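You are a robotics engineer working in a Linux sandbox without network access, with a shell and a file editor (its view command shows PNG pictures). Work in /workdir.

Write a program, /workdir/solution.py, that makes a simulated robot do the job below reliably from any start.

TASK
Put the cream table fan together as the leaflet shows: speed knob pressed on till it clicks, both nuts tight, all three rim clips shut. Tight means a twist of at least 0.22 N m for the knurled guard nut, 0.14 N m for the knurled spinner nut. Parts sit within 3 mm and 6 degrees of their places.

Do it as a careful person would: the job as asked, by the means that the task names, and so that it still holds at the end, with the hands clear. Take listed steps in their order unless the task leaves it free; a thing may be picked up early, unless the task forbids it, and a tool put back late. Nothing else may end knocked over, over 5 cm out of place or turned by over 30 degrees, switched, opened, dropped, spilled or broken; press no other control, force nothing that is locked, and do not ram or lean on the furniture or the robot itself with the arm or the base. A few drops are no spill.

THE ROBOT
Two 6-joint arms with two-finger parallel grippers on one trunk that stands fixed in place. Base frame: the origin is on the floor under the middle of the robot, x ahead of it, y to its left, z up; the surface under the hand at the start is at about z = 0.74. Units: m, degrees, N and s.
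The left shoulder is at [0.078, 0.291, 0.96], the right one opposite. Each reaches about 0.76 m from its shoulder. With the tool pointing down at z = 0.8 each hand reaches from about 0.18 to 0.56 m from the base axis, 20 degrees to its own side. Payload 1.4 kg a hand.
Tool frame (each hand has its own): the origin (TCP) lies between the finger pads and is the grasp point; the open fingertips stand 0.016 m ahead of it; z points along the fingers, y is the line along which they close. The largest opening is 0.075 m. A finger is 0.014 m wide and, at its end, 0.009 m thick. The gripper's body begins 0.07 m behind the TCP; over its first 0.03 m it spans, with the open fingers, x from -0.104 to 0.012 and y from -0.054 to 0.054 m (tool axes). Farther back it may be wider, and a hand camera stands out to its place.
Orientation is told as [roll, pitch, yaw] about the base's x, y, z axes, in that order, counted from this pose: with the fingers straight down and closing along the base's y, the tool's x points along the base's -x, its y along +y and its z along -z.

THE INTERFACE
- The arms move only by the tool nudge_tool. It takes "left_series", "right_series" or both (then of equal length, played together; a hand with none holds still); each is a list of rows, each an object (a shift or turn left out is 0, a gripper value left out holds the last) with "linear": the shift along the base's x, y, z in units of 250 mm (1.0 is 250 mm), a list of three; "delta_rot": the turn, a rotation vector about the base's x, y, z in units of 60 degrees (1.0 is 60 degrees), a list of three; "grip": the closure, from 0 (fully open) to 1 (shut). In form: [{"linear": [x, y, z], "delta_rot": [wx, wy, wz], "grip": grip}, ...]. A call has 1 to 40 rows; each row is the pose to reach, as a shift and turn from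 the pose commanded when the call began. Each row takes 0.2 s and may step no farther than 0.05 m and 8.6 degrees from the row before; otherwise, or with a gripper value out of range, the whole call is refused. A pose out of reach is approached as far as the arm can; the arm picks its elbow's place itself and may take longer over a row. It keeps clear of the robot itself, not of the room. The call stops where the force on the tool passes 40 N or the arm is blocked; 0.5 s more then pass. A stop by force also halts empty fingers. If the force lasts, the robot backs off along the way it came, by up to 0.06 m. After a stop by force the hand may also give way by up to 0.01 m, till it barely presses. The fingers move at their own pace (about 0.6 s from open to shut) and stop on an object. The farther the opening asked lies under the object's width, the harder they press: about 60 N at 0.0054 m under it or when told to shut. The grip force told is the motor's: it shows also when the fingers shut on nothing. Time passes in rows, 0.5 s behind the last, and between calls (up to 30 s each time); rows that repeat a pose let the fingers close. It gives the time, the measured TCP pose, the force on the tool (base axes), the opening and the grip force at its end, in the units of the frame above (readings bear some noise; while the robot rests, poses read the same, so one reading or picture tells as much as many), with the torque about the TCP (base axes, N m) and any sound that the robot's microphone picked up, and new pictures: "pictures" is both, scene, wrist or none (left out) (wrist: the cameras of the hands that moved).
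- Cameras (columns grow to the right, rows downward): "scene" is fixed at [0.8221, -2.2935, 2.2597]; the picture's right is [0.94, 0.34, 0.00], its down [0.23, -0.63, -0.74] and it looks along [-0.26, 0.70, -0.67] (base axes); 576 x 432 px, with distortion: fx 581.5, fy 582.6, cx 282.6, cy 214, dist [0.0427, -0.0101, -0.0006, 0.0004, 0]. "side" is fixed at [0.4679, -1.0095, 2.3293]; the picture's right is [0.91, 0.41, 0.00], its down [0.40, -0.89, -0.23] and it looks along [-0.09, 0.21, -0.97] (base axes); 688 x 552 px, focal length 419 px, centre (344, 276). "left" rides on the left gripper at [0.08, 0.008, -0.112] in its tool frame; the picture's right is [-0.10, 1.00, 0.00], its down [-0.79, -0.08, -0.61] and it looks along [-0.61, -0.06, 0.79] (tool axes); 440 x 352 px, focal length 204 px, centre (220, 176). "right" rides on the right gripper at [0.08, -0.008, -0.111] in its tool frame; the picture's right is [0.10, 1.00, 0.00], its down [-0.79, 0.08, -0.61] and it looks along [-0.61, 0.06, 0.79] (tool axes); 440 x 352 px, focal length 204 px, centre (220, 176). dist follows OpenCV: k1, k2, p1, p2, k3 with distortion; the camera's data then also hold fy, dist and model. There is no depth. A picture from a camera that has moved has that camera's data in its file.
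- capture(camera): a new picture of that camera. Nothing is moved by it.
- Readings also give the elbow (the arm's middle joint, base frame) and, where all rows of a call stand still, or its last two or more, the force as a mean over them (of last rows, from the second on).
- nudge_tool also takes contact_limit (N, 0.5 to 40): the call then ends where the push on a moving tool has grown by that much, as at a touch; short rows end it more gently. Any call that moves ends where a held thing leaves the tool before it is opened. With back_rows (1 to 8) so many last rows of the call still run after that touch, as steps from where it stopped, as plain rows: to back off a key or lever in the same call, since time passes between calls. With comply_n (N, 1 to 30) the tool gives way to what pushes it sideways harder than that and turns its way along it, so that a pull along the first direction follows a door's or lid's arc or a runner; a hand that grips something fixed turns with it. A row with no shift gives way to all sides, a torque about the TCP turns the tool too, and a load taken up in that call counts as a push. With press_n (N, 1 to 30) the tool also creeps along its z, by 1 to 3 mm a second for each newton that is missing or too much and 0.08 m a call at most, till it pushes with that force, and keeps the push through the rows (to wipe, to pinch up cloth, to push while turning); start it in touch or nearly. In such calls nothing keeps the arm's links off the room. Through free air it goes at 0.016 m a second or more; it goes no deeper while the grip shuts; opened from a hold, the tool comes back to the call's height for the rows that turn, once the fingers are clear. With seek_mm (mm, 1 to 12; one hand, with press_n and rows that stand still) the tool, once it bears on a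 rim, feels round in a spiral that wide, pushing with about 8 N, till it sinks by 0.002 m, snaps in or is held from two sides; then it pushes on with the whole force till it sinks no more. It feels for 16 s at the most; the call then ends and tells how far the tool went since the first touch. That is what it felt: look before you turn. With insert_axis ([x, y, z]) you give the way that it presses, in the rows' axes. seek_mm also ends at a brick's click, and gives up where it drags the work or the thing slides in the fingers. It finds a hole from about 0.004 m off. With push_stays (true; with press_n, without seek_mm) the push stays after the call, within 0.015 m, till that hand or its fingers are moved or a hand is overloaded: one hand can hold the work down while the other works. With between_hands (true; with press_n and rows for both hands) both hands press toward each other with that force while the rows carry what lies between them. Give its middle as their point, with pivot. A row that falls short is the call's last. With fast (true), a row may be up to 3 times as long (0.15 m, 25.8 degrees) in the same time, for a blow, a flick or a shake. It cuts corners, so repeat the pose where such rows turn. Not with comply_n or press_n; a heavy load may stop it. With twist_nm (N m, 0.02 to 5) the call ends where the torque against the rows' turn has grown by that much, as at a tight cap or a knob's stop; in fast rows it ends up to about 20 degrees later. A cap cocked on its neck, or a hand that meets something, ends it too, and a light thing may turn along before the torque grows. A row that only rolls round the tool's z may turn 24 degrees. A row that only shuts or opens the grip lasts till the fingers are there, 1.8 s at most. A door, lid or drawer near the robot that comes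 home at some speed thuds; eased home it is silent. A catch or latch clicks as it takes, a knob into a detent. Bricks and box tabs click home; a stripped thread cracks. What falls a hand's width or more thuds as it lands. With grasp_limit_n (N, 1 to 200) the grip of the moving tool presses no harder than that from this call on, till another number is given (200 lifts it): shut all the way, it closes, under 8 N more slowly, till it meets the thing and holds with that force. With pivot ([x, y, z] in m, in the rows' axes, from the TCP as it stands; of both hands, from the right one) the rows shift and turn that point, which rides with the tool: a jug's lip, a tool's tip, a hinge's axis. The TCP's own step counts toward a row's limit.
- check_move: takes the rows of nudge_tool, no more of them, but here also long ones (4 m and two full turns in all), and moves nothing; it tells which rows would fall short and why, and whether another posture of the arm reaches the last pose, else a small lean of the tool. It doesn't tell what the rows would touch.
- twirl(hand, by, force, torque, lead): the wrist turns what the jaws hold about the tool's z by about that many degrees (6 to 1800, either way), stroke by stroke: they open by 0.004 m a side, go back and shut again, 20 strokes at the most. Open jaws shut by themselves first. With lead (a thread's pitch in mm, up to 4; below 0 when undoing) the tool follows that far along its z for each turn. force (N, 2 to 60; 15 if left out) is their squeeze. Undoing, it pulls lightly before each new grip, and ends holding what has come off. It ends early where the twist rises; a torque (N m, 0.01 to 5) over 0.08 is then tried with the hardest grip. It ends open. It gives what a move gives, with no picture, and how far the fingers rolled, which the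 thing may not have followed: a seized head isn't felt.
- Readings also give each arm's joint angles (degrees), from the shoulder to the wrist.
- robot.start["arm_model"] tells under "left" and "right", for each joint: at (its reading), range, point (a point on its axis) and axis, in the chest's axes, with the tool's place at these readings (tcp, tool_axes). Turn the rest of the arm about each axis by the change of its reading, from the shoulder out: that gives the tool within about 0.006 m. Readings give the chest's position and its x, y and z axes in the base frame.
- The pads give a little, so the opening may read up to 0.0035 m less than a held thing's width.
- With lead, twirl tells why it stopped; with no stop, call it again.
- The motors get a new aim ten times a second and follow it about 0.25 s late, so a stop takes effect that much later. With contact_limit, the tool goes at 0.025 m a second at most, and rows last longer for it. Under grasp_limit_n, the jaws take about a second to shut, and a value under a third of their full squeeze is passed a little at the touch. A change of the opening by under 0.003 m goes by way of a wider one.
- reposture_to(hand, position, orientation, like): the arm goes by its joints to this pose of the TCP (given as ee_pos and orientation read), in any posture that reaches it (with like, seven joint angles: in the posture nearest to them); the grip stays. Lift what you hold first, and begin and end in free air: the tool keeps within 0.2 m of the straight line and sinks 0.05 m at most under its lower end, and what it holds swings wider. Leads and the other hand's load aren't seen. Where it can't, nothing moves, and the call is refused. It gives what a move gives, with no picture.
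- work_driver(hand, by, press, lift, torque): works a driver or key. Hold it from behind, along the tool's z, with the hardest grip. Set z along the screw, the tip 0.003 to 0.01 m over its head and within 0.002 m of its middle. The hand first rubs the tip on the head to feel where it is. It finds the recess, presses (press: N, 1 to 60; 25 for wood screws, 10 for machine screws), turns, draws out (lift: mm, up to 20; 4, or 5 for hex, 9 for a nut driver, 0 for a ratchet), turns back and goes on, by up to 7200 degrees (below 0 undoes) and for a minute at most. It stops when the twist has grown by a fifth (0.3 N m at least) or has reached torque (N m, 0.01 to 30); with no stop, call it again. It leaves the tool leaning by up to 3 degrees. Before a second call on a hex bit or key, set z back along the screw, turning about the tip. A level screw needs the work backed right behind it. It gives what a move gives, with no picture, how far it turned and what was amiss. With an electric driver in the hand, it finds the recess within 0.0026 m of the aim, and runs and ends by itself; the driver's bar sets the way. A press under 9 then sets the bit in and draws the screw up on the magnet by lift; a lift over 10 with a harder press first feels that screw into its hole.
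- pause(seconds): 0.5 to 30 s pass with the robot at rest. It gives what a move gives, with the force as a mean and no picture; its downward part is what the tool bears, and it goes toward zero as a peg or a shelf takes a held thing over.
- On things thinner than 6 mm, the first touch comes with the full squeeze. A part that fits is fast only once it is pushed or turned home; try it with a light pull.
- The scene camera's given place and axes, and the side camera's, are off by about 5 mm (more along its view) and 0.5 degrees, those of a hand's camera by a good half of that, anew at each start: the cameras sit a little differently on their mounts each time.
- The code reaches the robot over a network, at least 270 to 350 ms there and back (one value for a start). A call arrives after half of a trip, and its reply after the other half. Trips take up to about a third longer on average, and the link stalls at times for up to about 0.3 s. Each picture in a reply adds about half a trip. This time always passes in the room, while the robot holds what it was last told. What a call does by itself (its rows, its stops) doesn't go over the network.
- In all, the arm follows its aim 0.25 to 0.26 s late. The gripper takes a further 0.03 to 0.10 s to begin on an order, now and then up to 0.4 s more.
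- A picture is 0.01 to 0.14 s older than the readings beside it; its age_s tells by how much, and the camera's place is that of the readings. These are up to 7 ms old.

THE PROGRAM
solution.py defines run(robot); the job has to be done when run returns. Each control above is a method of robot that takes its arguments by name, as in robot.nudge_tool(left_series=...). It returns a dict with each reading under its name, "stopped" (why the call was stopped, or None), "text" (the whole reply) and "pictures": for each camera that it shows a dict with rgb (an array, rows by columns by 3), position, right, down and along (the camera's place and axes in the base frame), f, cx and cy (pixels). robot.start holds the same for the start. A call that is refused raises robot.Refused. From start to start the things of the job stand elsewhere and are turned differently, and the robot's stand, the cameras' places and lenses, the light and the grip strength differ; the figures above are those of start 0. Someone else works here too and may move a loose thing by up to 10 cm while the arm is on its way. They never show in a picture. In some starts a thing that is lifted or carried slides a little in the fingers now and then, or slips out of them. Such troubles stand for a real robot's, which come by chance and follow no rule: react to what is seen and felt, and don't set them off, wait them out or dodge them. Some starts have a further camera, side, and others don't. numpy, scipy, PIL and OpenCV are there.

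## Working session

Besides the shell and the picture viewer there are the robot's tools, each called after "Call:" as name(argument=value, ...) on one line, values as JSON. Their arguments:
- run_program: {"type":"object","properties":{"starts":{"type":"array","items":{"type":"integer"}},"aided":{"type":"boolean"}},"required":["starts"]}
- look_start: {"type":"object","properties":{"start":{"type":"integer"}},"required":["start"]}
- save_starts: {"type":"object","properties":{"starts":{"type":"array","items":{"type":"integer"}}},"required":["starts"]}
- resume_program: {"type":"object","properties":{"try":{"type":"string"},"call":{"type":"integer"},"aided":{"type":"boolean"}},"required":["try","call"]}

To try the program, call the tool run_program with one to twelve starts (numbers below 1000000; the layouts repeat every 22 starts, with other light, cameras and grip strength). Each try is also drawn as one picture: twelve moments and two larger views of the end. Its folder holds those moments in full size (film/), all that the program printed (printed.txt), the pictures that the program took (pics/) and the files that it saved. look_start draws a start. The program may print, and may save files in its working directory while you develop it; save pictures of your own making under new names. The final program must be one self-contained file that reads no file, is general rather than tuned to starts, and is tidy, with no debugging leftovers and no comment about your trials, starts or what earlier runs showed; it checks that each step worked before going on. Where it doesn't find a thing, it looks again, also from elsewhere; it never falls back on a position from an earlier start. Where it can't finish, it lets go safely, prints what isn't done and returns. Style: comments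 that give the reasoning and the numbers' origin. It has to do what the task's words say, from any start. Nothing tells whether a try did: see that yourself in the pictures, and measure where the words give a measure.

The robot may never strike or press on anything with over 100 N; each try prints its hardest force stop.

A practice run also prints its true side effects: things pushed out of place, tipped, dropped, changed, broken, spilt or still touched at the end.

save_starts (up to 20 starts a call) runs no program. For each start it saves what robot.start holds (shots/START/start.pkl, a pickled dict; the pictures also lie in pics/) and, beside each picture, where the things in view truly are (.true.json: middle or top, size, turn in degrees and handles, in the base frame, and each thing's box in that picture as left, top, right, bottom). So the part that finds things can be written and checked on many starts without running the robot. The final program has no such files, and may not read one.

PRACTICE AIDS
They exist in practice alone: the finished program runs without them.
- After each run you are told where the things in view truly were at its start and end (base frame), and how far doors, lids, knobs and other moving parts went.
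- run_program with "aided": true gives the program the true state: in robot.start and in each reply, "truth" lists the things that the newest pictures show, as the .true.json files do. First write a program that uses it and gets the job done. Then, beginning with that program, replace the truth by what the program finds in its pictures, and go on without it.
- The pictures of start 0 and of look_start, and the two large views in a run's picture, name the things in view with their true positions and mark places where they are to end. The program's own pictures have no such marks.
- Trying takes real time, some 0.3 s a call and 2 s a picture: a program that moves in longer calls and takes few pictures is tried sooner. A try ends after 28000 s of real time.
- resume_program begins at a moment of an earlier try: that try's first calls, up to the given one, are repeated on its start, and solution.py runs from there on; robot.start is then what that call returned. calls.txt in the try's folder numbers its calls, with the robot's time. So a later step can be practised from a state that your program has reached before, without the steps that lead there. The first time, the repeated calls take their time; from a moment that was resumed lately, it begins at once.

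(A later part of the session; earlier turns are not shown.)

```bash
cd /workdir; cat src/d_tint.py src/d_unknown.py src/e_shapes.py
```

```text
# ---------------------------------------------------------------- finding things by their colour

BLUE, LIGHT = np.eye(2)
CREAM = 0.6 * LIGHT - BLUE


def tint_at(views, points, mix, covers=()):
    """A mix of blueness and brightness at a table of points: the median over the views, NaN where none sees.

    Glare, and whatever stands higher or lower than the points, falls elsewhere in each view and drops out."""
    seen = []
    for view in views:
        logs = np.log(view.levels() + 12)       # as logarithms, to which the exposure only adds
        image = (mix[0] * (logs[..., 2] - logs[..., 0]) + mix[1] * logs.mean(2)).astype(np.float32)
        image[view.hidden(covers)] = np.nan
        pixels = np.clip(view.project(points), -9, 9999).astype(np.float32)
        seen.append(cv2.remap(image, pixels, None, cv2.INTER_LINEAR, borderValue=np.nan))
    seen = np.sort(seen, 0)
    count = np.isfinite(seen).sum(0, keepdims=True)
    return (np.take_along_axis(seen, (count - 1) // 2, 0) + np.take_along_axis(seen, count // 2, 0))[0] / 2


def summit(places, marks):
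    """The middle of the highest peak in a series of marks; None where there is no peak."""
    best = marks.argmax()
    if marks[best] <= max(np.median(marks), marks[0], marks[-1], 0):
        return None
    weight = np.maximum(marks - (marks[best] + np.median(marks)) / 2, 0) * (np.abs(places - places[best]) < 7)
    return float(weight @ places / weight.sum())


class Sign:
    """Level patches at one height of a thing that stand out from their surroundings by a tint."""

    CELL = 0.0025   # of the map in which they are sought: about a pixel at the distance of the bench

    def __init__(self, height, mix, patches, holes=(), limit=2.0):
        self.height, self.mix, self.patches, self.holes = height, mix, patches, holes
        self.limit = limit      # to the contrast that counts: else anything gaudy would outdo a pale part

    def stencil(self, yaw):
        """Masks of the patches, and of them together with a band round them."""
        size = max(norm(patch[:, :2]).max() for patch in self.patches)
        band = int(np.clip(0.7 * size, 0.01, 0.02) / self.CELL)
        half = int(size / self.CELL) + band + 1
        inner = np.zeros((2 * half + 1,) * 2, np.uint8)
        for value, clouds in ((1, self.patches), (0, self.holes)):
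            for cloud in clouds:
                cells = (cloud @ spin(yaw).T)[:, 1::-1] / self.CELL + half
                cv2.fillConvexPoly(inner, cv2.convexHull(cells.round().astype(np.int32)), value)
        window = cv2.dilate(inner, cv2.getStructuringElement(cv2.MORPH_ELLIPSE, (2 * band + 1,) * 2))
        return inner.astype(np.float32), window.astype(np.float32)

    def search(self, views, yaws, allowed, covers, floor=TABLE):
        """The likeliest places on a level floor, best first: likeness (up to 1) and pose of each."""
        x, y = np.meshgrid(np.arange(0.1, 0.95, self.CELL), np.arange(-0.6, 0.6, self.CELL), indexing="ij")
        feet = np.stack([x, y, np.full_like(x, floor)], -1)
        image = tint_at(views, feet + self.height * UP, self.mix, covers)
        known = np.isfinite(image).astype(np.float32)
        image = self.limit * np.tanh(np.nan_to_num(image - np.nanmedian(image)) / self.limit)
        total = lambda values, mask: cv2.filter2D(values, -1, mask, borderType=cv2.BORDER_CONSTANT)
        best, best_yaw = np.zeros(x.shape), np.zeros(x.shape)
        for yaw in yaws:
            # The correlation between the stencil and the map, over the cells that were seen.
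            inner, window = self.stencil(yaw)
            count = total(known, window) + 1e-3
            share, mean = total(known, inner) / count, total(image, window) / count
            spread = total(image ** 2, window) / count - mean ** 2 + 0.05 ** 2     # a faint likeness is none
            likeness = total(image, inner) / count - share * mean
            likeness /= np.sqrt(np.maximum(share * (1 - share) * spread, 1e-6))
            likeness *= count > 0.7 * window.sum()
            best_yaw[likeness > best] = yaw
            best = np.maximum(best, likeness)
        peaks = (best == cv2.dilate(best, np.ones((11, 11)))) & (best > 0.3)
        peaks[peaks] = allowed(feet[peaks])
        return [(best[peaks][k], (feet[peaks][k], spin(best_yaw[peaks][k]))) for k in np.argsort(-best[peaks])]


# ---------------------------------------------------------------- whatever else stands on the bench

def sweep(views, covers, x, y, heights):
    """How well the views agree on the texture at each point of a grid over the bench.

    They agree where there is a surface. The mark is their mean correlation, scaled by how many see the point."""
    images = []
    for view in views:
        images.append(np.log(view.levels() + 12))
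        images[-1][view.hidden(covers)] = np.nan
    blur = lambda image: cv2.GaussianBlur(image, (7, 7), 0)
    power = lambda image: cv2.transform(image * image, np.full((1, 3), 1 / 3))
    marks = []
    for height in heights:
        total, own, count = np.zeros((len(x), len(y), 3), np.float32), 0.0, 0
        for view, image in zip(views, images):
            lens = np.c_[view.f * np.eye(3, 2), np.r_[view.centre, 1]]
            offset = np.array([x[0], y[0], TABLE + height]) - view.p
            to_pixel = lens @ view.R.T @ np.c_[[0, y[1] - y[0], 0], [x[1] - x[0], 0, 0], offset]
            layer = cv2.warpPerspective(image, to_pixel, (len(y), len(x)), borderValue=(np.nan,) * 4,
                                        flags=cv2.INTER_LINEAR | cv2.WARP_INVERSE_MAP)
            layer -= blur(layer)
            contrast = blur(power(layer))
            # From farther than 0.55 m a pixel is larger than a cell. A contrast under 3 % is grain.
            distance = np.sqrt((x[:, None] - view.p[0]) ** 2 + (y - view.p[1]) ** 2 + offset[2] ** 2)
            seen = np.isfinite(contrast) & (distance > 0.17) & (distance < 0.55)
            layer = cv2.patchNaNs(layer, 0) * np.where(seen, (contrast + 0.03 ** 2) ** -0.5, 0)[..., None]
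            total, own, count = total + layer, own + power(layer), count + seen
        agreement = blur((power(total) - own) / np.maximum(count * (count - 1), 1))
        marks.append(agreement * np.sqrt(np.clip(count - 1, 0, 9)) * (count > 2))
    return np.array(marks)


def without_specks(mask, least):
    """A mask without its connected pieces of fewer than so many cells."""
    pieces = ndimage.label(mask, np.ones((3,) * mask.ndim))[0]
    return mask & (np.bincount(pieces.ravel())[pieces] >= least)


VOXEL, CORNER = 0.005, np.array([0.0, -0.8, TABLE])     # of the clutter's relief


def relief(points):
    """The height, in voxels, of the highest point over each place of the bench."""
    top = np.zeros((240, 320), np.float32)
    cells = ((points - CORNER) / VOXEL).round().astype(int)
    cells = cells[((cells[:, :2] >= 0) & (cells[:, :2] < top.shape)).all(1)]
    np.maximum.at(top, (cells[:, 0], cells[:, 1]), cells[:, 2])
    # A plain face shows only its edges: gaps of up to 5 cm are closed.
    return cv2.morphologyEx(top, cv2.MORPH_CLOSE, cv2.getStructuringElement(cv2.MORPH_ELLIPSE, (11, 11)))


def relief_distance(top):
    """Distance function of a relief; all under it is taken for solid."""
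    air = np.maximum(np.arange(100), 1) > top[..., None]
    air[0, 0, 0] = False
    field = ndimage.distance_transform_edt(air, VOXEL).astype(np.float32)

    def distance(points):
        return ndimage.map_coordinates(field, np.moveaxis((points - CORNER) / VOXEL, -1, 0), order=1, mode="nearest")
    return distance


def find_surfaces(views, covers):
    """Points on what stands on the bench outside the covers."""
    x, y, heights = np.arange(0.2, 0.9, 0.003), np.arange(-0.55, 0.6, 0.003), np.arange(0, 0.27, 0.004)
    marks = sweep(views, covers, x, y, heights)
    # Chance agreement stays under 0.6. The best match of each column counts, and over it any good one: a rod
    # may hang over a housing.
    solid = (marks > 0.6) & (marks == ndimage.maximum_filter1d(marks, 7, 0))
    solid &= np.arange(len(heights))[:, None, None] >= marks.argmax(0)
    solid[heights < 0.012] = False      # what is flatter is in nobody's way
    k, i, j = np.nonzero(without_specks(ndimage.maximum_filter1d(solid, 3, 0), 70) & solid)
    return np.c_[x[i], y[j], TABLE + heights[k]]


# ---------------------------------------------------------------- the fan and its parts
# Sizes in m, measured in close pictures of the hands' cameras. Each thing has its origin in the
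# middle of its foot; the fan has it under the shaft, with x along the hinge and the nose at -y.

STEM = np.array([0.0, -0.0976, 0.023])      # foot of the knob's stem
STEM_TOP = 0.033
FACE = 0.1495                               # the motor's face
PIN = 0.027                                 # a pin stands so far to either side on the face, along x
BOSS_TOP = 0.163                            # thread of the guard nut
COLLAR_TOP = 0.1675                         # the propeller rests here
SHAFT_TOP = 0.2025                          # thread of the spinner nut
BLADE = np.array([[17, -8, 3], [50, -35, 5], [63, -32, 7], [74, -16, 10], [76.5, -1, 12.5], [74, 21, 15.5],
                  [66, 37, 18.5], [49.5, 45.5, 23], [20, 7, 22]]) / 1000
CLIP_TURNS = (90.0, 210.0, 330.0)           # the first clip goes to the fan's back
CAP = lathe((0.0247, 0.0437), (0.0247, 0.054), (0.022, 0.0565))    # on the front guard
CAGE = np.array([0.0935, 0.0935, 0.056])                            # half axes of the two guards together
HINGE = np.array([0.0955, 0.0, 0.006])      # of a clip that lies along x
CLIP_ANGLES = np.array([0.0, 28, 40, 55, 70, 85, 100, 110])     # from under 25 degrees a clip snaps shut


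class Thing:
    """A part: how it looks, what room it takes and where it is."""

    def __init__(self, name, shape, sign, bodies, radius, height, period=None, turn_in=None, extra=()):
        self.name, self.shape, self.sign, self.bodies = name, shape, sign, bodies
        self.radius, self.height, self.middle = radius, height, height / 2 * UP
        self.period = period    # degrees after which it looks the same; None for a round thing
        self.turn_in = turn_in  # tells the turn of a thing whose outline does not
        self.pose = None
        self.yaws = np.arange(0, period, 10.0) if period and not turn_in else [0.0]     # that its sign tells apart
        self.small = radius < 0.03
        self.strayed = False    # it is no longer at its pose
        self.dropped = False    # it may lie anyhow and on anything, till it is picked up again
        self.holder = self.grip = None      # the arm that holds it, and how
        self.in_hand = self.as_gripped = self.as_slid = None    # its pose in that tool's frame
        self.on_fan = None      # its pose in the fan's frame, once it has been put there
        clouds = shape.solids + shape.marks + list(extra)
        self.outline = np.concatenate([cloud[::1 + len(cloud) // 30] for cloud in clouds])
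        self.span = norm(self.outline[:, :2]).max() + 0.005

    @property
    def p(self):
        return self.pose[0]

    @property
    def yaw(self):
        return float(bearing(self.pose[1][:, 0]))

    @property
    def tilt(self):
        return float(np.degrees(np.arccos(np.clip(self.pose[1][2, 2], -1, 1))))

    def at(self, local):
        return self.pose[0] + np.asarray(local) @ self.pose[1].T

    def on_bench(self, pose):
        """A pose, moved up or down till the thing touches the bench."""
        return raised(pose, TABLE - pose[0][2] - (self.outline @ pose[1][2]).min())

    def distance(self, points, bodies=None):
        local = (points - self.pose[0]) @ self.pose[1]
        # Far from the thing, its distance need not be exact.
        found = np.maximum(norm(local[..., :2]) - self.span, local[..., 2] - self.height)
        near = found < 0.12
        found[near] = np.min([body(local[near]) for body in bodies or self.bodies], 0)
        return found

    def covers(self):
        return [self.at(solid) for solid in self.shape.solids]


def make_fan():
    base = np.r_[lathe((0.0626, 0.001), (0.0626, 0.013), (0.0606, 0.0226)),
                 lathe((0.0344, 0.001), (0.0344, 0.013), (0.0322, 0.0226), centre=(0, -0.0876))]
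    motor = lathe((0.035, 0.072), (0.041, 0.088), (0.041, 0.143), (0.0385, FACE))
    yoke = [block((s * 0.0425, s * 0.0485), (-0.0118, 0.0118), (0.0226, 0.117)) for s in (1, -1)]
    hinge = [lathe((0.0096, s * 0.0485), (0.0096, s * 0.0563))[:, [2, 0, 1]] + [0, 0, 0.1043] for s in (1, -1)]
    shape = Shape([base, motor, lathe((0.0036, COLLAR_TOP), (0.0036, SHAFT_TOP))] + yoke,
                  hinge + [lathe((0.0145, FACE), (0.0145, BOSS_TOP)),
                           lathe((0.003, STEM[2]), (0.003, STEM_TOP), centre=STEM[:2])],
                  [(circle(0.0385, FACE), 1)])
    bodies = [tube(0, 0.063, 0, 0.023), tube(0, 0.049, 0, 0.023, (0, -0.044)), tube(0, 0.035, 0, 0.023, (0, -0.088)),
              tube(0, 0.003, 0, STEM_TOP, STEM[:2]), tube(0, 0.041, 0.07, FACE), tube(0, 0.015, 0.1, BOSS_TOP),
              tube(0, 0.004, 0.1, SHAFT_TOP), box([0, 0, 0.06], [0.057, 0.012, 0.057])]
    sign = Sign(0.02, CREAM, [base], limit=0.3)
    return Thing("fan", shape, sign, bodies, 0.063, SHAFT_TOP, 360)


def make_knob():
    shape = Shape([lathe((0.0133, 0.0008), (0.0133, 0.0165), (0.0122, 0.018))],
                  rings=[(circle(0.0122, 0.018), 0), (circle(0.0133, 0), 0)])
    return Thing("speed knob", shape, Sign(0.014, BLUE, shape.solids), [tube(0, 0.0133, 0, 0.018)], 0.0133, 0.018)


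def wrong_way_up(views, pose, height):
    """Whether the knob or the spinner nut is the other way round than a pose says: only its foot has a bore."""
    spots = np.r_[circle(0.001, 0)[::9], circle(0.0025, 0)[::4], circle(0.008, 0)[::3]]
    votes = 0.0
    for view in views:
        facing = pose[1][:, 2] @ unit(view.p - pose[0])
        light = tint_at([view], pose[0] + (spots + height * (facing > 0) * UP)[None] @ pose[1].T, LIGHT)[0]
        # A bore is darker than the face round it by 0.35 to 1, and a plain face is even to 0.1.
        bore = np.median(light[-12:]) - light[:-12].min() - 0.22
        if np.isfinite(bore) and abs(facing) > 0.3:
            votes += facing * min(bore, 0.3) / norm(view.p - pose[0])
    return votes > 0


def pin_holes_turn(views, pose, turns, covers):
    """By which of the turns the rear guard lies off a pose: its two pin holes are darker than the plate round them."""
    spots = np.r_[circle(0.0012, 0.0015, (PIN, 0))[::6], circle(0.005, 0.0015, (PIN, 0))[::6]]
    points = pose[0] + spots @ inverse(pose[1] @ spin(np.r_[turns, turns + 180]))
    light = np.array([tint_at([view], points, LIGHT, covers) for view in views])
    dark = np.clip(np.nan_to_num(light[..., 6:].mean(2) - light[..., :6].mean(2)), -0.2, 0.2)
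    return summit(turns, dark.reshape(-1, len(turns)).sum(0))


def make_rear_guard():
    pin_holes = [(circle(0.0024, 0.0015, (x, 0)), -1) for x in (PIN, -PIN)]
    shape = Shape(marks=[lathe((0.0899, 0.0315), (0.0899, 0.033))],
                  rings=[(circle(0.0364, 0.0015), 1), (circle(0.0147, 0.0015), -1), (circle(0.0847, 0.032), -1),
                         (circle(0.0599, 0.0024), WIRE), (circle(0.0768, 0.0116), WIRE)] + pin_holes)
    bodies = [tube(0, 0.066, 0, 0.004), tube(0.066, 0.08, 0.002, 0.014), tube(0.08, 0.09, 0.012, 0.034)]
    sign = Sign(0.0015, LIGHT, [circle(0.0364, 0)], holes=[circle(0.0147, 0)])
    return Thing("rear guard", shape, sign, bodies, 0.09, 0.034, 180, pin_holes_turn,
                 [circle(0.036, 0), circle(0.06, 0), circle(0.077, 0.01)])


def make_guard_nut():
    shape = Shape([lathe((0.0221, 0), (0.0221, 0.0148))], rings=[(circle(0.0156, z), 0) for z in (0.0148, 0)])
    return Thing("guard nut", shape, Sign(0.012, -LIGHT, shape.solids), [tube(0, 0.0222, 0, 0.015)], 0.0222, 0.015)


def make_propeller():
    shape = Shape([lathe((0.0198, 0), (0.0198, 0.0255))] + [BLADE @ spin(a).T for a in (0, 120, 240)],
                  rings=[(circle(0.0198, 0.0255), 0), (circle(0.0037, 0.0255), -1)])
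    # A blade is steep at the hub and flattens outward: two slabs stand for it.
    slabs = [box(spin(a) @ [x, y, 0.013], half, spin(a) @ about([1, 0, 0], slope)) for a in (0, 120, 240)
             for x, y, half, slope in ((0.028, 0, [0.01, 0.018, 0.001], 35), (0.057, 0.004, [0.02, 0.04, 0.002], 13))]
    sign = Sign(0.015, BLUE, shape.solids)
    return Thing("propeller", shape, sign, [tube(0, 0.02, 0, 0.0255)] + slabs, 0.077, 0.0255, 120)


def make_spinner():
    shape = Shape([lathe((0.015, 0.0016), (0.0158, 0.0139), (0.0121, 0.019))],
                  rings=[(circle(0.0121, 0.019), 0), (circle(0.015, 0), 0)])
    sign = Sign(0.015, CREAM, [circle(0.015, 0)], limit=0.25)
    return Thing("spinner nut", shape, sign, [tube(0, 0.0152, 0, 0.019)], 0.0152, 0.019)


TAB_SEEN = 0.45     # a tab in plain sight gets a mark of 0.6 to 0.9, and the bench or the floor under 0.3


def tab_marks(views, pose, bearings, angles, covers):
    """How a clip's tab would stand out (-1 to 1), and in how many pixels, by its bearing on the guard and its angle.

    At an angle of 0 the tab hangs down from its hinge, shut. It is blue, or white in glare."""
    # Rows across the tab, which is 16 mm wide: two points beside it, five on it, and two beside it.
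    across, along = np.meshgrid([-13, -11.5, -6, -3, 0, 3, 6, 11.5, 13], np.linspace(-17, -5, 5))
    tab = np.c_[0 * across.ravel(), across.ravel(), along.ravel()] / 1000
    R = spin(bearings)[:, None] @ about([0, -1, 0], np.asarray(angles, float))
    local = ((spin(bearings) @ HINGE)[:, None, None] + tab @ inverse(R)).reshape(R.shape[:2] + across.shape + (3,))
    points = pose[0] + local @ pose[1].T
    marks, pixels = np.zeros((2,) + R.shape[:2])
    for view in views:
        tint = tint_at([view], points.reshape(-1, len(tab), 3), 1.5 * BLUE + LIGHT, covers).reshape(points.shape[:-1])
        contrast = tint[..., 2:7].mean(-1) - np.maximum(tint[..., :2].mean(-1), tint[..., 7:].mean(-1))
        # Nothing counts that is seen through the cage, for which an ellipsoid stands.
        sight = pose[1].T @ (view.p - pose[0]) - local[..., 4, :]
        start, way = local[..., 4, :] / CAGE, unit(sight / CAGE)
        contrast[norm(start + np.maximum(-(start * way).sum(-1), 0)[..., None] * way) < 1] = np.nan
        area = 0.016 * 0.018 * np.abs((unit(sight) * R[..., None, :, 0]).sum(-1)) * (view.f / norm(sight)) ** 2
        marks += (area * np.nan_to_num(np.clip(contrast / 0.25, -1, 1))).mean(-1)
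        pixels += (area * np.isfinite(contrast)).mean(-1)
    return marks / (pixels + 40), pixels      # a few pixels prove little


def tabs_turn(views, pose, turns, covers):
    """By which of the turns the front guard lies off a pose: only its clips show that, whether open or shut."""
    marks = [tab_marks(views, pose, turns + clip, CLIP_ANGLES, covers)[0].max(1) for clip in CLIP_TURNS]
    marks = np.maximum(marks, 0).sum(0)
    return summit(turns, marks) if marks.max() > TAB_SEEN else None


def make_front_guard():
    shape = Shape(marks=[CAP, lathe((0.0927, 0.0008), (0.0927, 0.0062))],
                  rings=[(circle(0.058, 0.0388), WIRE), (circle(0.0772, 0.0279), WIRE)])
    dome = [(0.0935, 0.007), (0.087, 0.019), (0.079, 0.029), (0.068, 0.035), (0.055, 0.041), (0.036, 0.044),
            (0.025, 0.0565)]
    clips = [box(spin(a) @ [0.106, 0, 0.008], [0.013, 0.009, 0.007], spin(a)) for a in CLIP_TURNS]
    sign = Sign(0.0565, BLUE, [circle(0.0235, 0)])
    tab_ends = [block([0.115], (-0.009, 0.009), (0.004, 0.014)) @ spin(a).T for a in CLIP_TURNS]
    bodies = [tube(0, radius, 0, z) for radius, z in dome] + clips
    return Thing("front guard", shape, sign, bodies, 0.0935, 0.0565, 120, tabs_turn, tab_ends)
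```

```bash
cd /workdir; cat src/f_plan.py; cat src/g_find.py | head -150
```

```text
# ---------------------------------------------------------------- finding free ways

CHEST = box([0.0, 0.0, 0.86], [0.16, 0.45, 0.05])   # the plate that the shoulders stand on
GAP = 0.015                                         # least room on free ways: the soft arm cuts corners by a centimetre
FOREARM_BERTH = 0.03                                # the robot itself stops a hand 4 cm from the other forearm
NEIGHBOURS = unit(np.delete(np.transpose(grid(*[(-1.0, 0.0, 1.0)] * 3)), 13, 0))


class Cell(Body):
    """The robot among the things on the bench."""

    def __init__(self, robot):
        self.fan, self.knob, self.rear, self.nut = make_fan(), make_knob(), make_rear_guard(), make_guard_nut()
        self.propeller, self.spinner, self.front = make_propeller(), make_spinner(), make_front_guard()
        # The large ones first: where they stand, the small ones need not be sought.
        self.things = [self.fan, self.front, self.propeller, self.rear, self.nut, self.knob, self.spinner]
        super().__init__(robot)
        self.area = np.zeros((0, 2))    # outline of a part of the bench that is sure to be free for the parts
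        self.clutter = lambda points: np.ones(points.shape[:-1])    # distance to whatever else stands about
        self.random = np.random.default_rng(0)

    def take(self, reply):
        super().take(reply)
        for thing in self.things:
            if thing.holder:
                thing.pose = compose(thing.holder.pose(), thing.in_hand)
        return reply

    def held(self, arm):
        return next((thing for thing in self.things if arm and thing.holder is arm), None)

    def load(self, arm):
        """Points of what a hand holds, in its tool's frame."""
        thing = self.held(arm)
        return np.zeros((0, 3)) if thing is None else thing.in_hand[0] + thing.outline @ thing.in_hand[1].T

    def other_arm(self, arm):
        """Distance function of the other arm, with a centimetre to spare for the roughness of its balls."""
        other = self.other(arm)
        centres, radii = arm_balls(other, other.joints(), other.width)
        few = np.r_[:FINGER_COUNT:7, FINGER_COUNT:len(radii)]
        centres, radii = centres[few], np.maximum(radii[few], 0.008) + 0.01
        radii[-FOREARM:] += FOREARM_BERTH
        return lambda points: (cdist(points.reshape(-1, 3), centres) - radii).min(1).reshape(points.shape[:-1])

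    def between_arms(self, arm, centres, radii):
        """How far an arm's balls keep from the other arm."""
        return clearance([self.other_arm(arm)], centres, np.r_[radii[:-FOREARM], radii[-FOREARM:] + FOREARM_BERTH])

    def known_obstacles(self, arm, but=()):
        """Distance functions of the bench, the trunk and the things."""
        # A thing whose place is not known may stand anywhere on the bench.
        top = TABLE + max([0.0] + [thing.height for thing in self.things if thing.pose is None])
        things = [t.distance for t in self.things if t.pose is not None and t not in (self.held(arm), *but)]
        return [lambda points: points[..., 2] - top, CHEST] + things

    def room(self, arm, q, margin):
        """Least distance between all else and the arm with its load, at true joint angles q; -1 out of reach."""
        fine = arm.margin(q) > margin
        gap = np.full(fine.shape, -1.0)
        if fine.any():
            centres, radii = arm_balls(arm, q[fine], arm.width)
            p, R = arm.forward(q[fine])[:2]
            load = self.load(arm)
            centres = np.concatenate([p[:, None] + load @ inverse(R), centres], 1)
            radii = np.r_[np.zeros(len(load)), radii]
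            gap[fine] = np.minimum(clearance(self.known_obstacles(arm) + [self.clutter], centres, radii),
                                   self.between_arms(arm, centres, radii))
            if len(load):       # what is carried stays over the bench, and tilts by 35 degrees more at most
                spot, axes = compose((p, R), self.held(arm).in_hand)
                tipped = np.degrees(np.arccos(axes[:, 2, 2].clip(-1, 1))) > self.held(arm).tilt + 35
                gap[fine] -= tipped | ~inside(self.area, spot[:, :2], 0.015)
        return gap

    def escape(self, arm, q, room, gap):
        """The shortest straight move of the tool that gains room up to a gap, and loses none on the way."""
        here = room(q[None])[0]
        if here >= gap:
            return q[None]
        p, R = arm.forward(q)[:2]
        ways, lengths = np.r_[[-R[:, 2], unit(UP - R[:, 2])], NEIGHBOURS], np.arange(0.008, 0.081, 0.008)
        paths = arm.solve(p + ways[:, None] * lengths[:, None], R)
        rooms = room(paths)
        marks = np.minimum(rooms, gap) - 0.05 * lengths + 0.001 * ways[:, 2:]
        marks[np.minimum.accumulate(rooms, 1) < here - 0.0005] = -1
        way, end = np.unravel_index(marks.argmax(), marks.shape)
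        return np.r_[q[None], paths[way, :end + 1]] if marks[way, end] > here else q[None]

    def waypoints(self, arm, start, goal, count):
        """Random joint angles round the straight way: half of them anywhere, half with the tool above that way."""
        q = start + self.random.uniform(0, 1, (count, 1)) * (goal - start)
        noise = self.random.uniform(0.2, 1, (count, 1)) * self.random.normal(size=(count, 6))
        p, R = arm.forward(q)[:2]
        shift = 0.09 * noise[:, :3] + self.random.uniform(0, 0.2, (count, 1)) * UP
        above = arm.solve(p + shift, turn(0.3 * noise[:, 3:]) @ R)
        return np.where(np.isfinite(above) & (np.arange(count) % 2 == 0)[:, None], above, q + 0.6 * noise)

    def connect(self, arm, start, goal, room, gap, rounds):
        """A path that keeps a gap, found by growing trees from both ends till they see each other; or None."""
        def leg(a, b):
            return np.linspace(a, b, 3 + int(np.abs(b - a).max() / 0.025))

        def free(a, b):
            return all((room(leg(a, b)[part]) > gap).all() for part in (slice(2, None, 5), slice(None)))

        def pruned(chain):
            """The chain without the waypoints that are not needed, and with the others drawn in."""
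            kept = [0]
            while kept[-1] < len(chain) - 1:
                here = kept[-1]
                in_sight = (k for k in range(len(chain) - 1, here + 1, -1) if free(chain[here], chain[k]))
                kept.append(next(in_sight, here + 1))
            chain = [chain[k] for k in kept]
            for share in (0.5, 0.3, 0.15):
                for k in range(1, len(chain) - 1):
                    nearer = chain[k] + share * ((chain[k - 1] + chain[k + 1]) / 2 - chain[k])
                    if free(chain[k - 1], nearer) and free(nearer, chain[k + 1]):
                        chain[k] = nearer
            return chain

        def apart(chains, q):
            weights = [1, 1, 1, 0.5, 0.4, 0.3]      # the joints near the shoulder move the hand most
            return cdist(np.array([chain[-1] for chain in chains]) * weights, q * weights)

        if free(start, goal):
            return leg(start, goal)
        trees = [[start]], [[goal]]                 # each branch is the chain of joint angles from its root
        for k in range(rounds):
            tree, facing = trees[k % 2], trees[1 - k % 2]
            targets = self.waypoints(arm, start, goal, 20)
            roots = [tree[i] for i in apart(tree, targets).argmin(0)]
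            ends = np.array([root[-1] for root in roots])
            steps = (targets - ends) / np.abs(targets - ends).max(1, keepdims=True)
            shoots = ends[:, None] + steps[:, None] * np.arange(0.025, 0.4, 0.025)[:, None]
            lengths = np.cumprod(room(shoots) > gap + 0.001, 1).sum(1)
            fresh = [root + [shoot[n - 2]] for root, shoot, n in zip(roots, shoots, lengths) if n > 1]
            tree += fresh
            if not fresh:
                continue
            distances = apart(facing, np.array([chain[-1] for chain in fresh]))
            for j in np.argsort(distances.min(0))[:5]:
                partner = facing[distances[:, j].argmin()]
                if free(fresh[j][-1], partner[-1]):
                    chain = pruned(fresh[j] + partner[::-1])[::1 - 2 * (k % 2)]
                    return np.concatenate([leg(a, b) for a, b in zip(chain, chain[1:])])
        return None

    def route(self, arm, goal):
        """Joint angles out into the free, through it (with a wide berth if there is room) and to a goal; or None."""
        start = arm.joints()
        # The robot's own steering may let a nearly straight elbow lock: the way is no straighter than it has to be.
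        margin, slack = min(3.0, arm.margin(start) - 0.5), min(0.025, arm.slack(start), arm.slack(goal)) - 0.003
        room = lambda q: np.where(arm.slack(q) > slack, self.room(arm, q, margin), -1.0)
        if room(goal[None])[0] < 0:
            return None
        for gap, rounds in ((0.035, 10), (GAP, 120)):
            first, last = self.escape(arm, start, room, gap), self.escape(arm, goal, room, gap)[::-1]
            least = min(gap, *room(np.array([first[-1], last[0]])))
            if least > gap - GAP:
                middle = self.connect(arm, first[-1], last[0], room, least - 0.002, rounds)
                if middle is not None:
                    return [first, middle, last]
        return None

    def go(self, arm, pose):
        """Go to a pose on a free path, if there is one; returns whether there was."""
        pieces = self.route(arm, arm.solve(*pose))
        for piece, step in zip(pieces or [], (0.02, 0.035, 0.02)):
            stopped = len(piece) > 1 and self.follow(arm, piece[1:], step=0.02 if arm.reserve else step)["stopped"]
            if stopped:
                raise Trouble(f"the {arm.name} hand was {stopped}")
        return pieces is not None

    def travel(self, arm, pose):
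        if not self.go(arm, pose):
            raise Trouble(f"the {arm.name} hand finds no free way to {np.round(pose[0], 3)}")

    def send(self, arm, pose, width):
        """Send an empty hand to work at a pose, with its fingers so far open and the other hand out of the way."""
        self.park(self.other(arm))
        if abs(arm.width - width) > 0.002:
            self.grip(arm, width, 30)
        self.travel(arm, pose)

    def park(self, arm):
        """Take a hand out of the way: high, beside its shoulder."""
        rest = np.array([0.28, 0.38 * arm.side, 1.04]), tool(15 * arm.side, 22)
        if norm(arm.pose()[0] - rest[0]) > 0.03:
            self.travel(arm, rest)

    def facing(self, arm, point):
        return float(bearing(point - arm.shoulder))

    def camera(self, arm, p, R):
        """Where the camera is when the tool is at p, R."""
        eye, axes = arm.mount
        return p + apply(R, eye + arm.errors[6:9]), R @ axes

    def watch(self, arm, target, liking, distances=(0.16, 0.2, 0.25, 0.31), through=()):
        """Bring a hand to where its camera has a point in plain sight; returns whether there was such a place.

        liking: gives marks to the directions in which the camera would look.
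        through: things that do not count as blocking the sight."""
        azimuth, lean, distance, roll = grid(self.facing(arm, target) + np.arange(-75, 76, 12.5),
                                             np.arange(-10, 71, 8.0), distances, [-25.0, 0.0, 25.0])
        R = tool(azimuth, lean, roll)
        eye, axes = self.camera(arm, np.zeros(3), R)
        sight = axes @ unit([0, -0.38, 1])      # the part of the picture that the gripper leaves free
        p = target - distance[:, None] * sight - eye
        q = arm.solve(p, R)
        good = (self.room(arm, q, 8.0) > GAP + 0.005) & (arm.slack(q) > 0.012)
        # The other arm goes on working, and needs room for that.
        balls = arm_balls(arm, q[good], arm.width)
        good[good] = np.minimum(self.between_arms(arm, *balls), clearance([self.clutter], *balls)) > 0.04
        ray = target - sight[good, None] * (distance[good, None] * np.linspace(0.2, 0.85, 12))[..., None]
        screens = self.known_obstacles(arm, through)[2:] + [self.other_arm(arm), self.clutter]
        good[good] = clearance(screens, ray, 0.0) > 0.003
        marks = liking(sight) - 4 * distance - 0.002 * np.abs(roll) - 0.05 * norm(np.nan_to_num(q) - arm.joints())
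        marks += 20 * np.minimum(arm.slack(q), 0.035)
        return any(self.go(arm, (p[k], R[k])) for k in [k for k in np.argsort(-marks) if good[k]][:3])


# ---------------------------------------------------------------- keeping track of the things

# The right hand's poses for a look round (the left one's are mirrored): bearing and distance from the
# shoulder, height, and the tool's azimuth from that bearing, its lean and its roll. They clear the
# finished fan, and swing every joint widely, which is what tells the joints' errors apart.
SURVEY = [(25, 0.24, 1.01, 0, 3, 0), (40, 0.27, 1.02, 0, 6, 70), (12, 0.27, 1.02, 0, 6, -70),
          (8, 0.35, 1.02, 0, 15, 0), (8, 0.42, 1.03, 10, 28, 55), (28, 0.46, 1.03, -10, 30, -50),
          (35, 0.39, 1.03, 0, 20, 0), (38, 0.36, 1.03, 40, 25, 0), (25, 0.37, 1.03, -45, 25, 0),
          (25, 0.27, 1.03, 0, 35, 0), (22, 0.48, 1.04, 0, 40, 0), (18, 0.33, 1.03, 30, 22, -80),
          (25, 0.31, 1.03, -30, 22, 80), (12, 0.35, 1.03, -50, 18, 0), (0, 0.33, 1.03, -28, 16, 0),
          (5, 0.27, 1.02, -35, 18, 0), (-10, 0.27, 1.02, 0, 14, 0)]
# Support of a fit. In plain sight a shape gets 0.7 and more on its thing; the likest of all other things on the bench
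# gets up to 0.45, and a place that the thing has left under 0.3.
PLAIN, SURE, THERE = 0.7, 0.57, 0.4
NEAR, WIDE, FAR = (4, 3, 2, 1.5), (7, 5, 4, 3, 2, 1.5), (10, 8, 6, 4, 3, 2, 1.5)    # reaches of a fit
UPSIDE_DOWN = np.diag([1.0, -1.0, -1.0])


def steep(sight):
    return -2 * sight[:, 2]


class Finder(Cell):
    """Finds the things, and finds them again."""

    def __init__(self, robot):
        super().__init__(robot)
        rear = self.rear.shape
        self.head = Shape(marks=[m + FACE * UP for m in rear.marks] + [lathe((0.0036, 0.172), (0.0036, SHAFT_TOP))],
                          rings=[(ring + FACE * UP, kind) for ring, kind in rear.rings])

    def covers(self, *but):
        return [solid for t in self.things if t.pose is not None and t not in but for solid in t.covers()]

    def survey(self, swerve=0.0):
        """Pictures of the bench from both hands; the swerve (degrees) varies their places."""
        views = []
        for arm in self.arms:
            self.park(self.other(arm))
            for way, distance, height, azimuth, lean, roll in SURVEY:
                way = -arm.side * (way + swerve)
                p = np.r_[(arm.shoulder + distance * heading(way))[:2], height]
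                if self.go(arm, (p, tool(way - arm.side * azimuth, lean, -arm.side * roll))):
                    views.append(self.look(arm))
        self.park(self.right)
        return views

    def take_stock(self):
        """Calibrate the arms and find the fan and its parts, looking round again while any is missing."""
        views = []
        for swerve in (0.0, -10.0, 10.0):
            latest = self.survey(swerve)
            views = views[-len(latest):] + latest
            try:
                points = calibrate(self.arms, views, 1)
            except Trouble:
                continue
            # The floor's many spots tell what is level, and the things' feet how high the bench is.
            floor = fit_plane(points[points[:, 2] < 0.2], np.geomspace(0.1, 0.01, 8))
            shift, R = level(self.arms, views, floor, None)
            points = points @ R.T + shift
            for thing in self.things:
                thing.pose = None
            if all([self.locate(thing, latest, 0.008, 0.7) for thing in self.things]):
                break
        missing = [thing.name for thing in self.things if thing.pose is None]
        if missing:
            raise Trouble("not found: " + ", ".join(missing))
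        shift, R = level(self.arms, views, fit_plane(np.array([t.p for t in self.things]), [0.003, 0.002], 0.02), TABLE)
        points = points @ R.T + shift
        for thing in self.things:
            thing.pose = np.r_[(R @ thing.p + shift)[:2], TABLE], spin(thing.yaw)
            self.refit(thing, latest, [0.002, 0.002, 0, 0, 0, 2], NEAR[2:])
        self.add_to_area([circle(t.radius, 0, t.p[:2]) for t in self.things] + [self.fan.at(circle(0.03, 0, STEM[:2]))])
        self.map_clutter(latest, points)

    def map_clutter(self, views, spots):
        """Find what else stands about, from the views and from the spots that the calibration has found."""
        def foreign(points):    # the parts have the bench between them to themselves
            apart = np.min([thing.distance(points) for thing in self.things], 0) > 0.015
            return points[apart & ~inside(self.area, points[:, :2], 0.0)]

        guards = [guard.at(guard.outline) for guard in (self.rear, self.front)]
        top = relief(foreign(find_surfaces(views, self.covers() + guards)))
        top *= without_specks(top > 0, 300)     # a straight edge matches at any height, which leaves small islands
        spots = foreign(spots[(spots[:, 2] > TABLE + 0.012) & (spots[:, 2] < 1.2) & (spots[:, 0] > 0.17)])
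        if len(spots) > 3:
            top = np.maximum(top, relief(spots[cKDTree(spots).query(spots, 3)[0][:, 2] < 0.03]))
        self.clutter = relief_distance(top)

    def add_to_area(self, outlines):
        corners = np.concatenate([self.area] + [outline[:, :2] for outline in outlines])
        self.area = corners[hull_of(corners)]

    def place(self, thing, pose):
        """Note where a thing is, and so where all is that rides with it."""
        thing.pose, thing.strayed = pose, False
        if thing.holder:
            thing.in_hand = relative(thing.holder.pose(), pose)
        if thing.on_fan:
            thing.on_fan = relative(self.fan.pose, pose)
        for part in self.things:
            if thing is self.fan and part.on_fan:
                part.pose = compose(pose, part.on_fan)

    def match(self, thing, views, guess, doubt, reaches, axes=np.eye(3), pivot=None):
        """Fit a thing's shape, without noting the result."""
        doubt = np.array(doubt, float)
        if not thing.period:    # turning about its own axis changes nothing that is seen
            doubt[3:] *= np.abs(guess[1][:, 2] @ axes) < 0.8
        return fit(thing.shape, views, guess, doubt, reaches, self.covers(thing), axes, pivot)

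    def track_clips(self, views, doubt):
        """Correct the front guard's turn, which only its clips show, by up to so many degrees."""
        turned = tabs_turn(views, self.front.pose, np.arange(-doubt, doubt + 0.1), self.blue_covers())
        self.place(self.front, (self.front.p, self.front.pose[1] @ spin(turned or 0.0)))

    def blue_covers(self):
        """What is blue behind the front guard's clips, and must not be taken for them."""
        parts = [part for part in (self.propeller, self.knob) if part.pose is not None and not part.on_fan]
        return [part.at(lathe((part.radius, 0), (part.radius, part.height))) for part in parts]

    def refit(self, thing, views, doubt, reaches=NEAR):
        """Correct a thing's pose from pictures; returns whether they show it there."""
        found = self.match(thing, views, thing.pose, doubt, reaches)
        if found.support > THERE:
            self.place(thing, found.pose)
        return found.support > THERE

    def locate(self, thing, views, rise=0.001, tilt=0.0, near=None):
        """Seek a thing on the bench by its colour, and test the likeliest places by its outline.

        rise, tilt: doubt about the bench's height and slope; near: a point from which it cannot be far."""
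        others = [t for t in self.things if t is not thing and t.pose is not None and not (t.strayed or t.on_fan)]

        def allowed(feet):
            free = clearance([t.distance for t in others], feet[:, None] + 0.008 * UP, 0.0) > 0.6 * thing.radius
            return free if near is None else free & (norm((feet - near)[:, :2]) < 0.2)

        best = Fit(None, SURE)
        for _, guess in thing.sign.search(views, thing.yaws, allowed, self.covers(thing))[:25]:
            doubt = [0.006, 0.006, rise, tilt, tilt, 5 * (len(thing.yaws) > 1)]
            found = fit(thing.shape, views, guess, doubt, WIDE, self.covers(thing))
            best = max(best, found, key=lambda f: f.support)
            if best.support > PLAIN:
                break
        return self.accept(thing, views, best.pose)
```

```bash
cd /workdir; cat src/g_find.py | tail -n +151
```

```text
    def on_shaft(self, point, within):
        return norm((point - self.fan.p)[:2]) < within and point[2] > TABLE + FACE - 0.01

    def rests_at(self, part, views, guess):
        """The attitudes in which a part that was dropped might rest at a guessed place, with the share of each
        one's outline that the views bear out."""
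        # A small part may have toppled, and a large one may lean. Either has turned about the patch that was found.
        tilts, patch = ([30.0, 90.0, 150.0], part.middle) if part.small else ([20.0, 45.0], part.sign.height * UP)
        ways, tilts = grid(np.arange(0, 360, 30.0), tilts)
        p, R = guess
        views = sorted(views, key=lambda view: norm(view.p - p) / max(unit(p - view.p) @ view.R[:, 2], 0.01) ** 2)[:6]
        fits = []
        for swing in [np.eye(3)] + [UPSIDE_DOWN] * part.small + list(about(heading(ways), tilts)):
            start = p + patch - swing @ patch, swing @ R
            level = p[2] < TABLE + 0.02 and abs(swing[2, 2] - round(swing[2, 2])) < 0.01    # as it can be on the bench
            doubt = [0.008, 0.008, 0.001, 0, 0, 12] if level else [0.008] * 3 + [12] * 3
            found = self.match(part, views, part.on_bench(start) if level else start, doubt, FAR, pivot=p + patch)
            middle = found.pose[0] + found.pose[1] @ part.middle
            if part.small and self.on_shaft(middle, 0.007):     # only upright does a nut stay there
                level, found = True, self.match(part, views, (middle - part.middle, R), [0.002] * 3 + [0] * 3, NEAR)
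            # With more freedom, a wrong pose gets more support. And a part neither floats nor sinks
            # into anything, by more than the 5 mm by which the bodies are rough.
            gap = clearance(self.known_obstacles(None, [part]), found.pose[0] + part.outline @ found.pose[1].T, 0.0)
            fits.append((found, 0.05 * (not level) + 20 * max(abs(gap) - 0.005, 0)))
        for found, flaw in sorted(fits, key=lambda entry: entry[1] - entry[0].support)[:4]:
            # The views disagree by a millimetre or two, so each may shift the part that much. One alone proves little.
            supports = [self.match(part, [view], found.pose, [0.001] * 3 + [0] * 3, NEAR[2:]).support for view in views]
            yield Fit(found.pose, np.mean(sorted(supports)[-3:]) - flaw)

    def locate_dropped(self, part, views, near=None):
        """Seek a part that may rest in any attitude, on the bench or on another thing."""
        def allowed(feet):
            gap = np.min([t.distance(feet + part.middle) for t in self.things if t is not part], 0)
            borne = (gap > 0.003) & ((feet[:, 2] < TABLE + 0.02) | (gap < part.radius + 0.01))
            return borne if near is None else borne & (norm((feet - near)[:, :2]) < 0.25)

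        hits = [hit for floor in TABLE + np.arange(0, 0.2, 0.012)
                for hit in part.sign.search(views, part.yaws, allowed, (), floor)]
        guesses = []
        for likeness, guess in sorted(hits, key=lambda hit: -hit[0]):
            if len(guesses) < 8 and all(norm(guess[0] - other[0]) > 0.02 for _, other in guesses):
                guesses.append((likeness, guess))
        # The part itself has a likeness of about 0.7. With that counted in, it gets 0.65 to 1, and other things
        # up to 0.6 for a small part and 0.3 for a large one.
        best = Fit(None, 0.65 if part.small else 0.5)
        # First comes the place where it fell: caught on a thread or a pin, it stays higher than reckoned.
        fallen = [(0.65, (part.at(part.middle) - part.middle + up * UP, spin(part.yaw))) for up in (0, 0.007, 0.02)]
        for likeness, guess in fallen + guesses:
            for found in self.rests_at(part, views, guess):
                found.support += 0.5 * (likeness - 0.7)
                best = max(best, found, key=lambda f: f.support)
            if best.support > 0.8:
                break
        if not self.accept(part, views, best.pose):
            return False
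        self.turn_over(part, views)
        return True

    def turn_over(self, part, views):
        """Correct a small part's pose where pictures show it the other way round; returns whether they do."""
        if not part.small or self.on_shaft(part.at(part.middle), 0.007):
            return False
        # The guard nut is the same on both sides.
        wrong = part.tilt > 100 if part is self.nut else wrong_way_up(views, part.pose, part.height)
        if wrong:
            part.pose = compose(part.pose, (part.height * UP, UPSIDE_DOWN))
        return wrong

    def accept(self, thing, views, pose):
        """Note the pose that an outline gave, if any, with the turn that it leaves open; returns whether it could."""
        turned = 0.0
        if pose and thing.turn_in:
            turned = thing.turn_in(views, pose, np.arange(-8.0, thing.period + 8), self.covers(thing))
            if turned is None and thing.dropped and self.on_shaft(pose[0], 0.02):
                turned = thing.yaw - bearing(pose[1][:, 0])     # it has fallen over the shaft, and pins fill its holes
        if not pose or turned is None:
            return False
        self.place(thing, (pose[0], pose[1] @ spin(turned)))
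        return True

    def views_round(self, thing):
        """Pictures of a thing's place from four sides, which differ a little each time."""
        views = []
        for arm in self.arms:
            self.park(self.other(arm))
            for side in (1, -1):
                across = side * heading(self.facing(arm, thing.p) + self.random.uniform(60, 120))
                if self.watch(arm, thing.p, lambda sight: steep(sight) + sight @ across, (0.25, 0.31), [thing]):
                    views.append(self.look(arm))
        self.park(self.right)
        return views

    def find_again(self, thing):
        """Look for a thing round its last place, and failing that all over the bench."""
        locate = self.locate_dropped if thing.dropped else self.locate
        last, views = thing.pose, self.views_round(thing)
        found = views and locate(thing, views, near=thing.p)
        if not found:
            views += self.survey()
            found = locate(thing, views)
        if found and thing.dropped and norm(thing.p - last[0]) > 0.04:      # it takes a plain sight to tell how it lies
            found = locate(thing, views + self.views_round(thing), near=thing.p)
        if not found:
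            thing.pose, thing.strayed = last, True
            thing.dropped = thing is not self.fan       # it may have been knocked over
            raise Trouble(f"the {thing.name} is not to be seen")
        self.add_to_area([circle(0.012, 0, thing.p[:2])])

    def confirm(self, thing, views, doubt=0.004):
        """Make sure from close by that a loose thing is still where it was, and correct its pose."""
        if not self.refit(thing, views, [doubt, doubt, 0.001, 0, 0, 3], FAR[1:]):
            thing.strayed = True
            raise Trouble(f"the {thing.name} is not where it was")
        if thing.dropped and self.turn_over(thing, views):
            raise Trouble(f"the {thing.name} lies the other way round")
        if thing is self.front:
            self.track_clips(views, 10)

    def track_fan(self, views):
        """Correct the fan's pose: pushes shift it by millimetres. The rear guard, once on, shows best where it is.

        The two arms disagree by a millimetre or two. The first view has the say, and the others are matched up
        to it, so that they tell truly where a part is beside the fan."""
        guess = np.r_[self.fan.p[:2], TABLE], self.fan.pose[1]
        shape = self.head if self.rear.on_fan else self.fan.shape
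        covers = self.covers(self.fan, self.rear)
        found = fit(shape, views, guess, [0.002, 0.002, 0.001, 0, 0, 1], NEAR, covers)
        if found.support < PLAIN:
            wide = fit(shape, views, guess, [0.006, 0.006, 0.001, 0, 0, 3], FAR, covers)
            found = wide if wide.support > found.support + 0.05 else found
        if len(views) > 1:
            found = fit(shape, views[:1], found.pose, [0.001, 0.001, 0.0005, 0, 0, 0.4], NEAR[1:], covers)
            for view in views[1:]:
                seen = fit(shape, [view], found.pose, [0.0015] * 3 + [0.3] * 3, NEAR[1:], covers)
                view.match_up(seen.pose, found.pose)
            found.support = fit(shape, views, found.pose, np.zeros(6), NEAR[-1:], covers).support
        # The wires of a guard in front hide much, and are not modelled: less support has to do.
        if found.support < THERE - 0.08:
            self.fan.strayed = True
            raise Trouble("the fan is not where it was")
        self.place(self.fan, found.pose)

    def track_load(self, arm, views):
        """Correct the pose of what a hand holds. It can slide between the pads, and turn about their axis."""
        part = self.held(arm)
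        pads, axes = arm.pose()
        doubt = np.array([0.002, 0.0007, 0.002, 1, 2, 1] if part is not self.rear else [0.002, 0.001, 0.002, 2, 2, 2])
        if not part.period and abs(axes[:, 1] @ part.pose[1][:, 2]) < 0.5:     # then one of the axes is its own
            axes = np.c_[np.cross(axes[:, 1], part.pose[1][:, 2]), axes[:, 1], part.pose[1][:, 2]]
        # Each fit begins where the part was gripped, or where it was last seen to have slid.
        # A camera tells distance badly, and errors would add up.
        gripped = compose(arm.pose(), part.as_gripped)
        found = self.match(part, views, gripped, doubt, NEAR, axes, pads)
        if part.as_slid:
            again = self.match(part, views, compose(arm.pose(), part.as_slid), doubt, NEAR, axes, pads)
            found, part.as_slid = (again, part.as_slid) if again.support > found.support + 0.03 else (found, None)

        def credit(fitted):     # far slides are rare, and edges behind the part may pass for them
            moved = norm(relative(fitted.pose, arm.pose())[0] - relative(gripped, arm.pose())[0])
            return fitted.support - 8 * max(moved - 0.004, 0)

        slid = found
        for slide in 3.5 * doubt * np.r_[np.zeros((1, 6)), np.eye(6), -np.eye(6)]:
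            if credit(slid) < PLAIN:
                swing = turn(axes @ np.radians(slide[3:]))
                start = compose((pads + axes @ slide[:3], swing), (found.pose[0] - pads, found.pose[1]))
                slid = max(slid, self.match(part, views, start, 3 * doubt, FAR, axes, pads), key=credit)
        if credit(slid) > credit(found) + 0.07:
            found, part.as_slid = slid, relative(arm.pose(), slid.pose)
        if found.support < THERE + 0.05:
            raise Trouble(f"the {part.name} has shifted in the fingers")
        self.place(part, found.pose)
```

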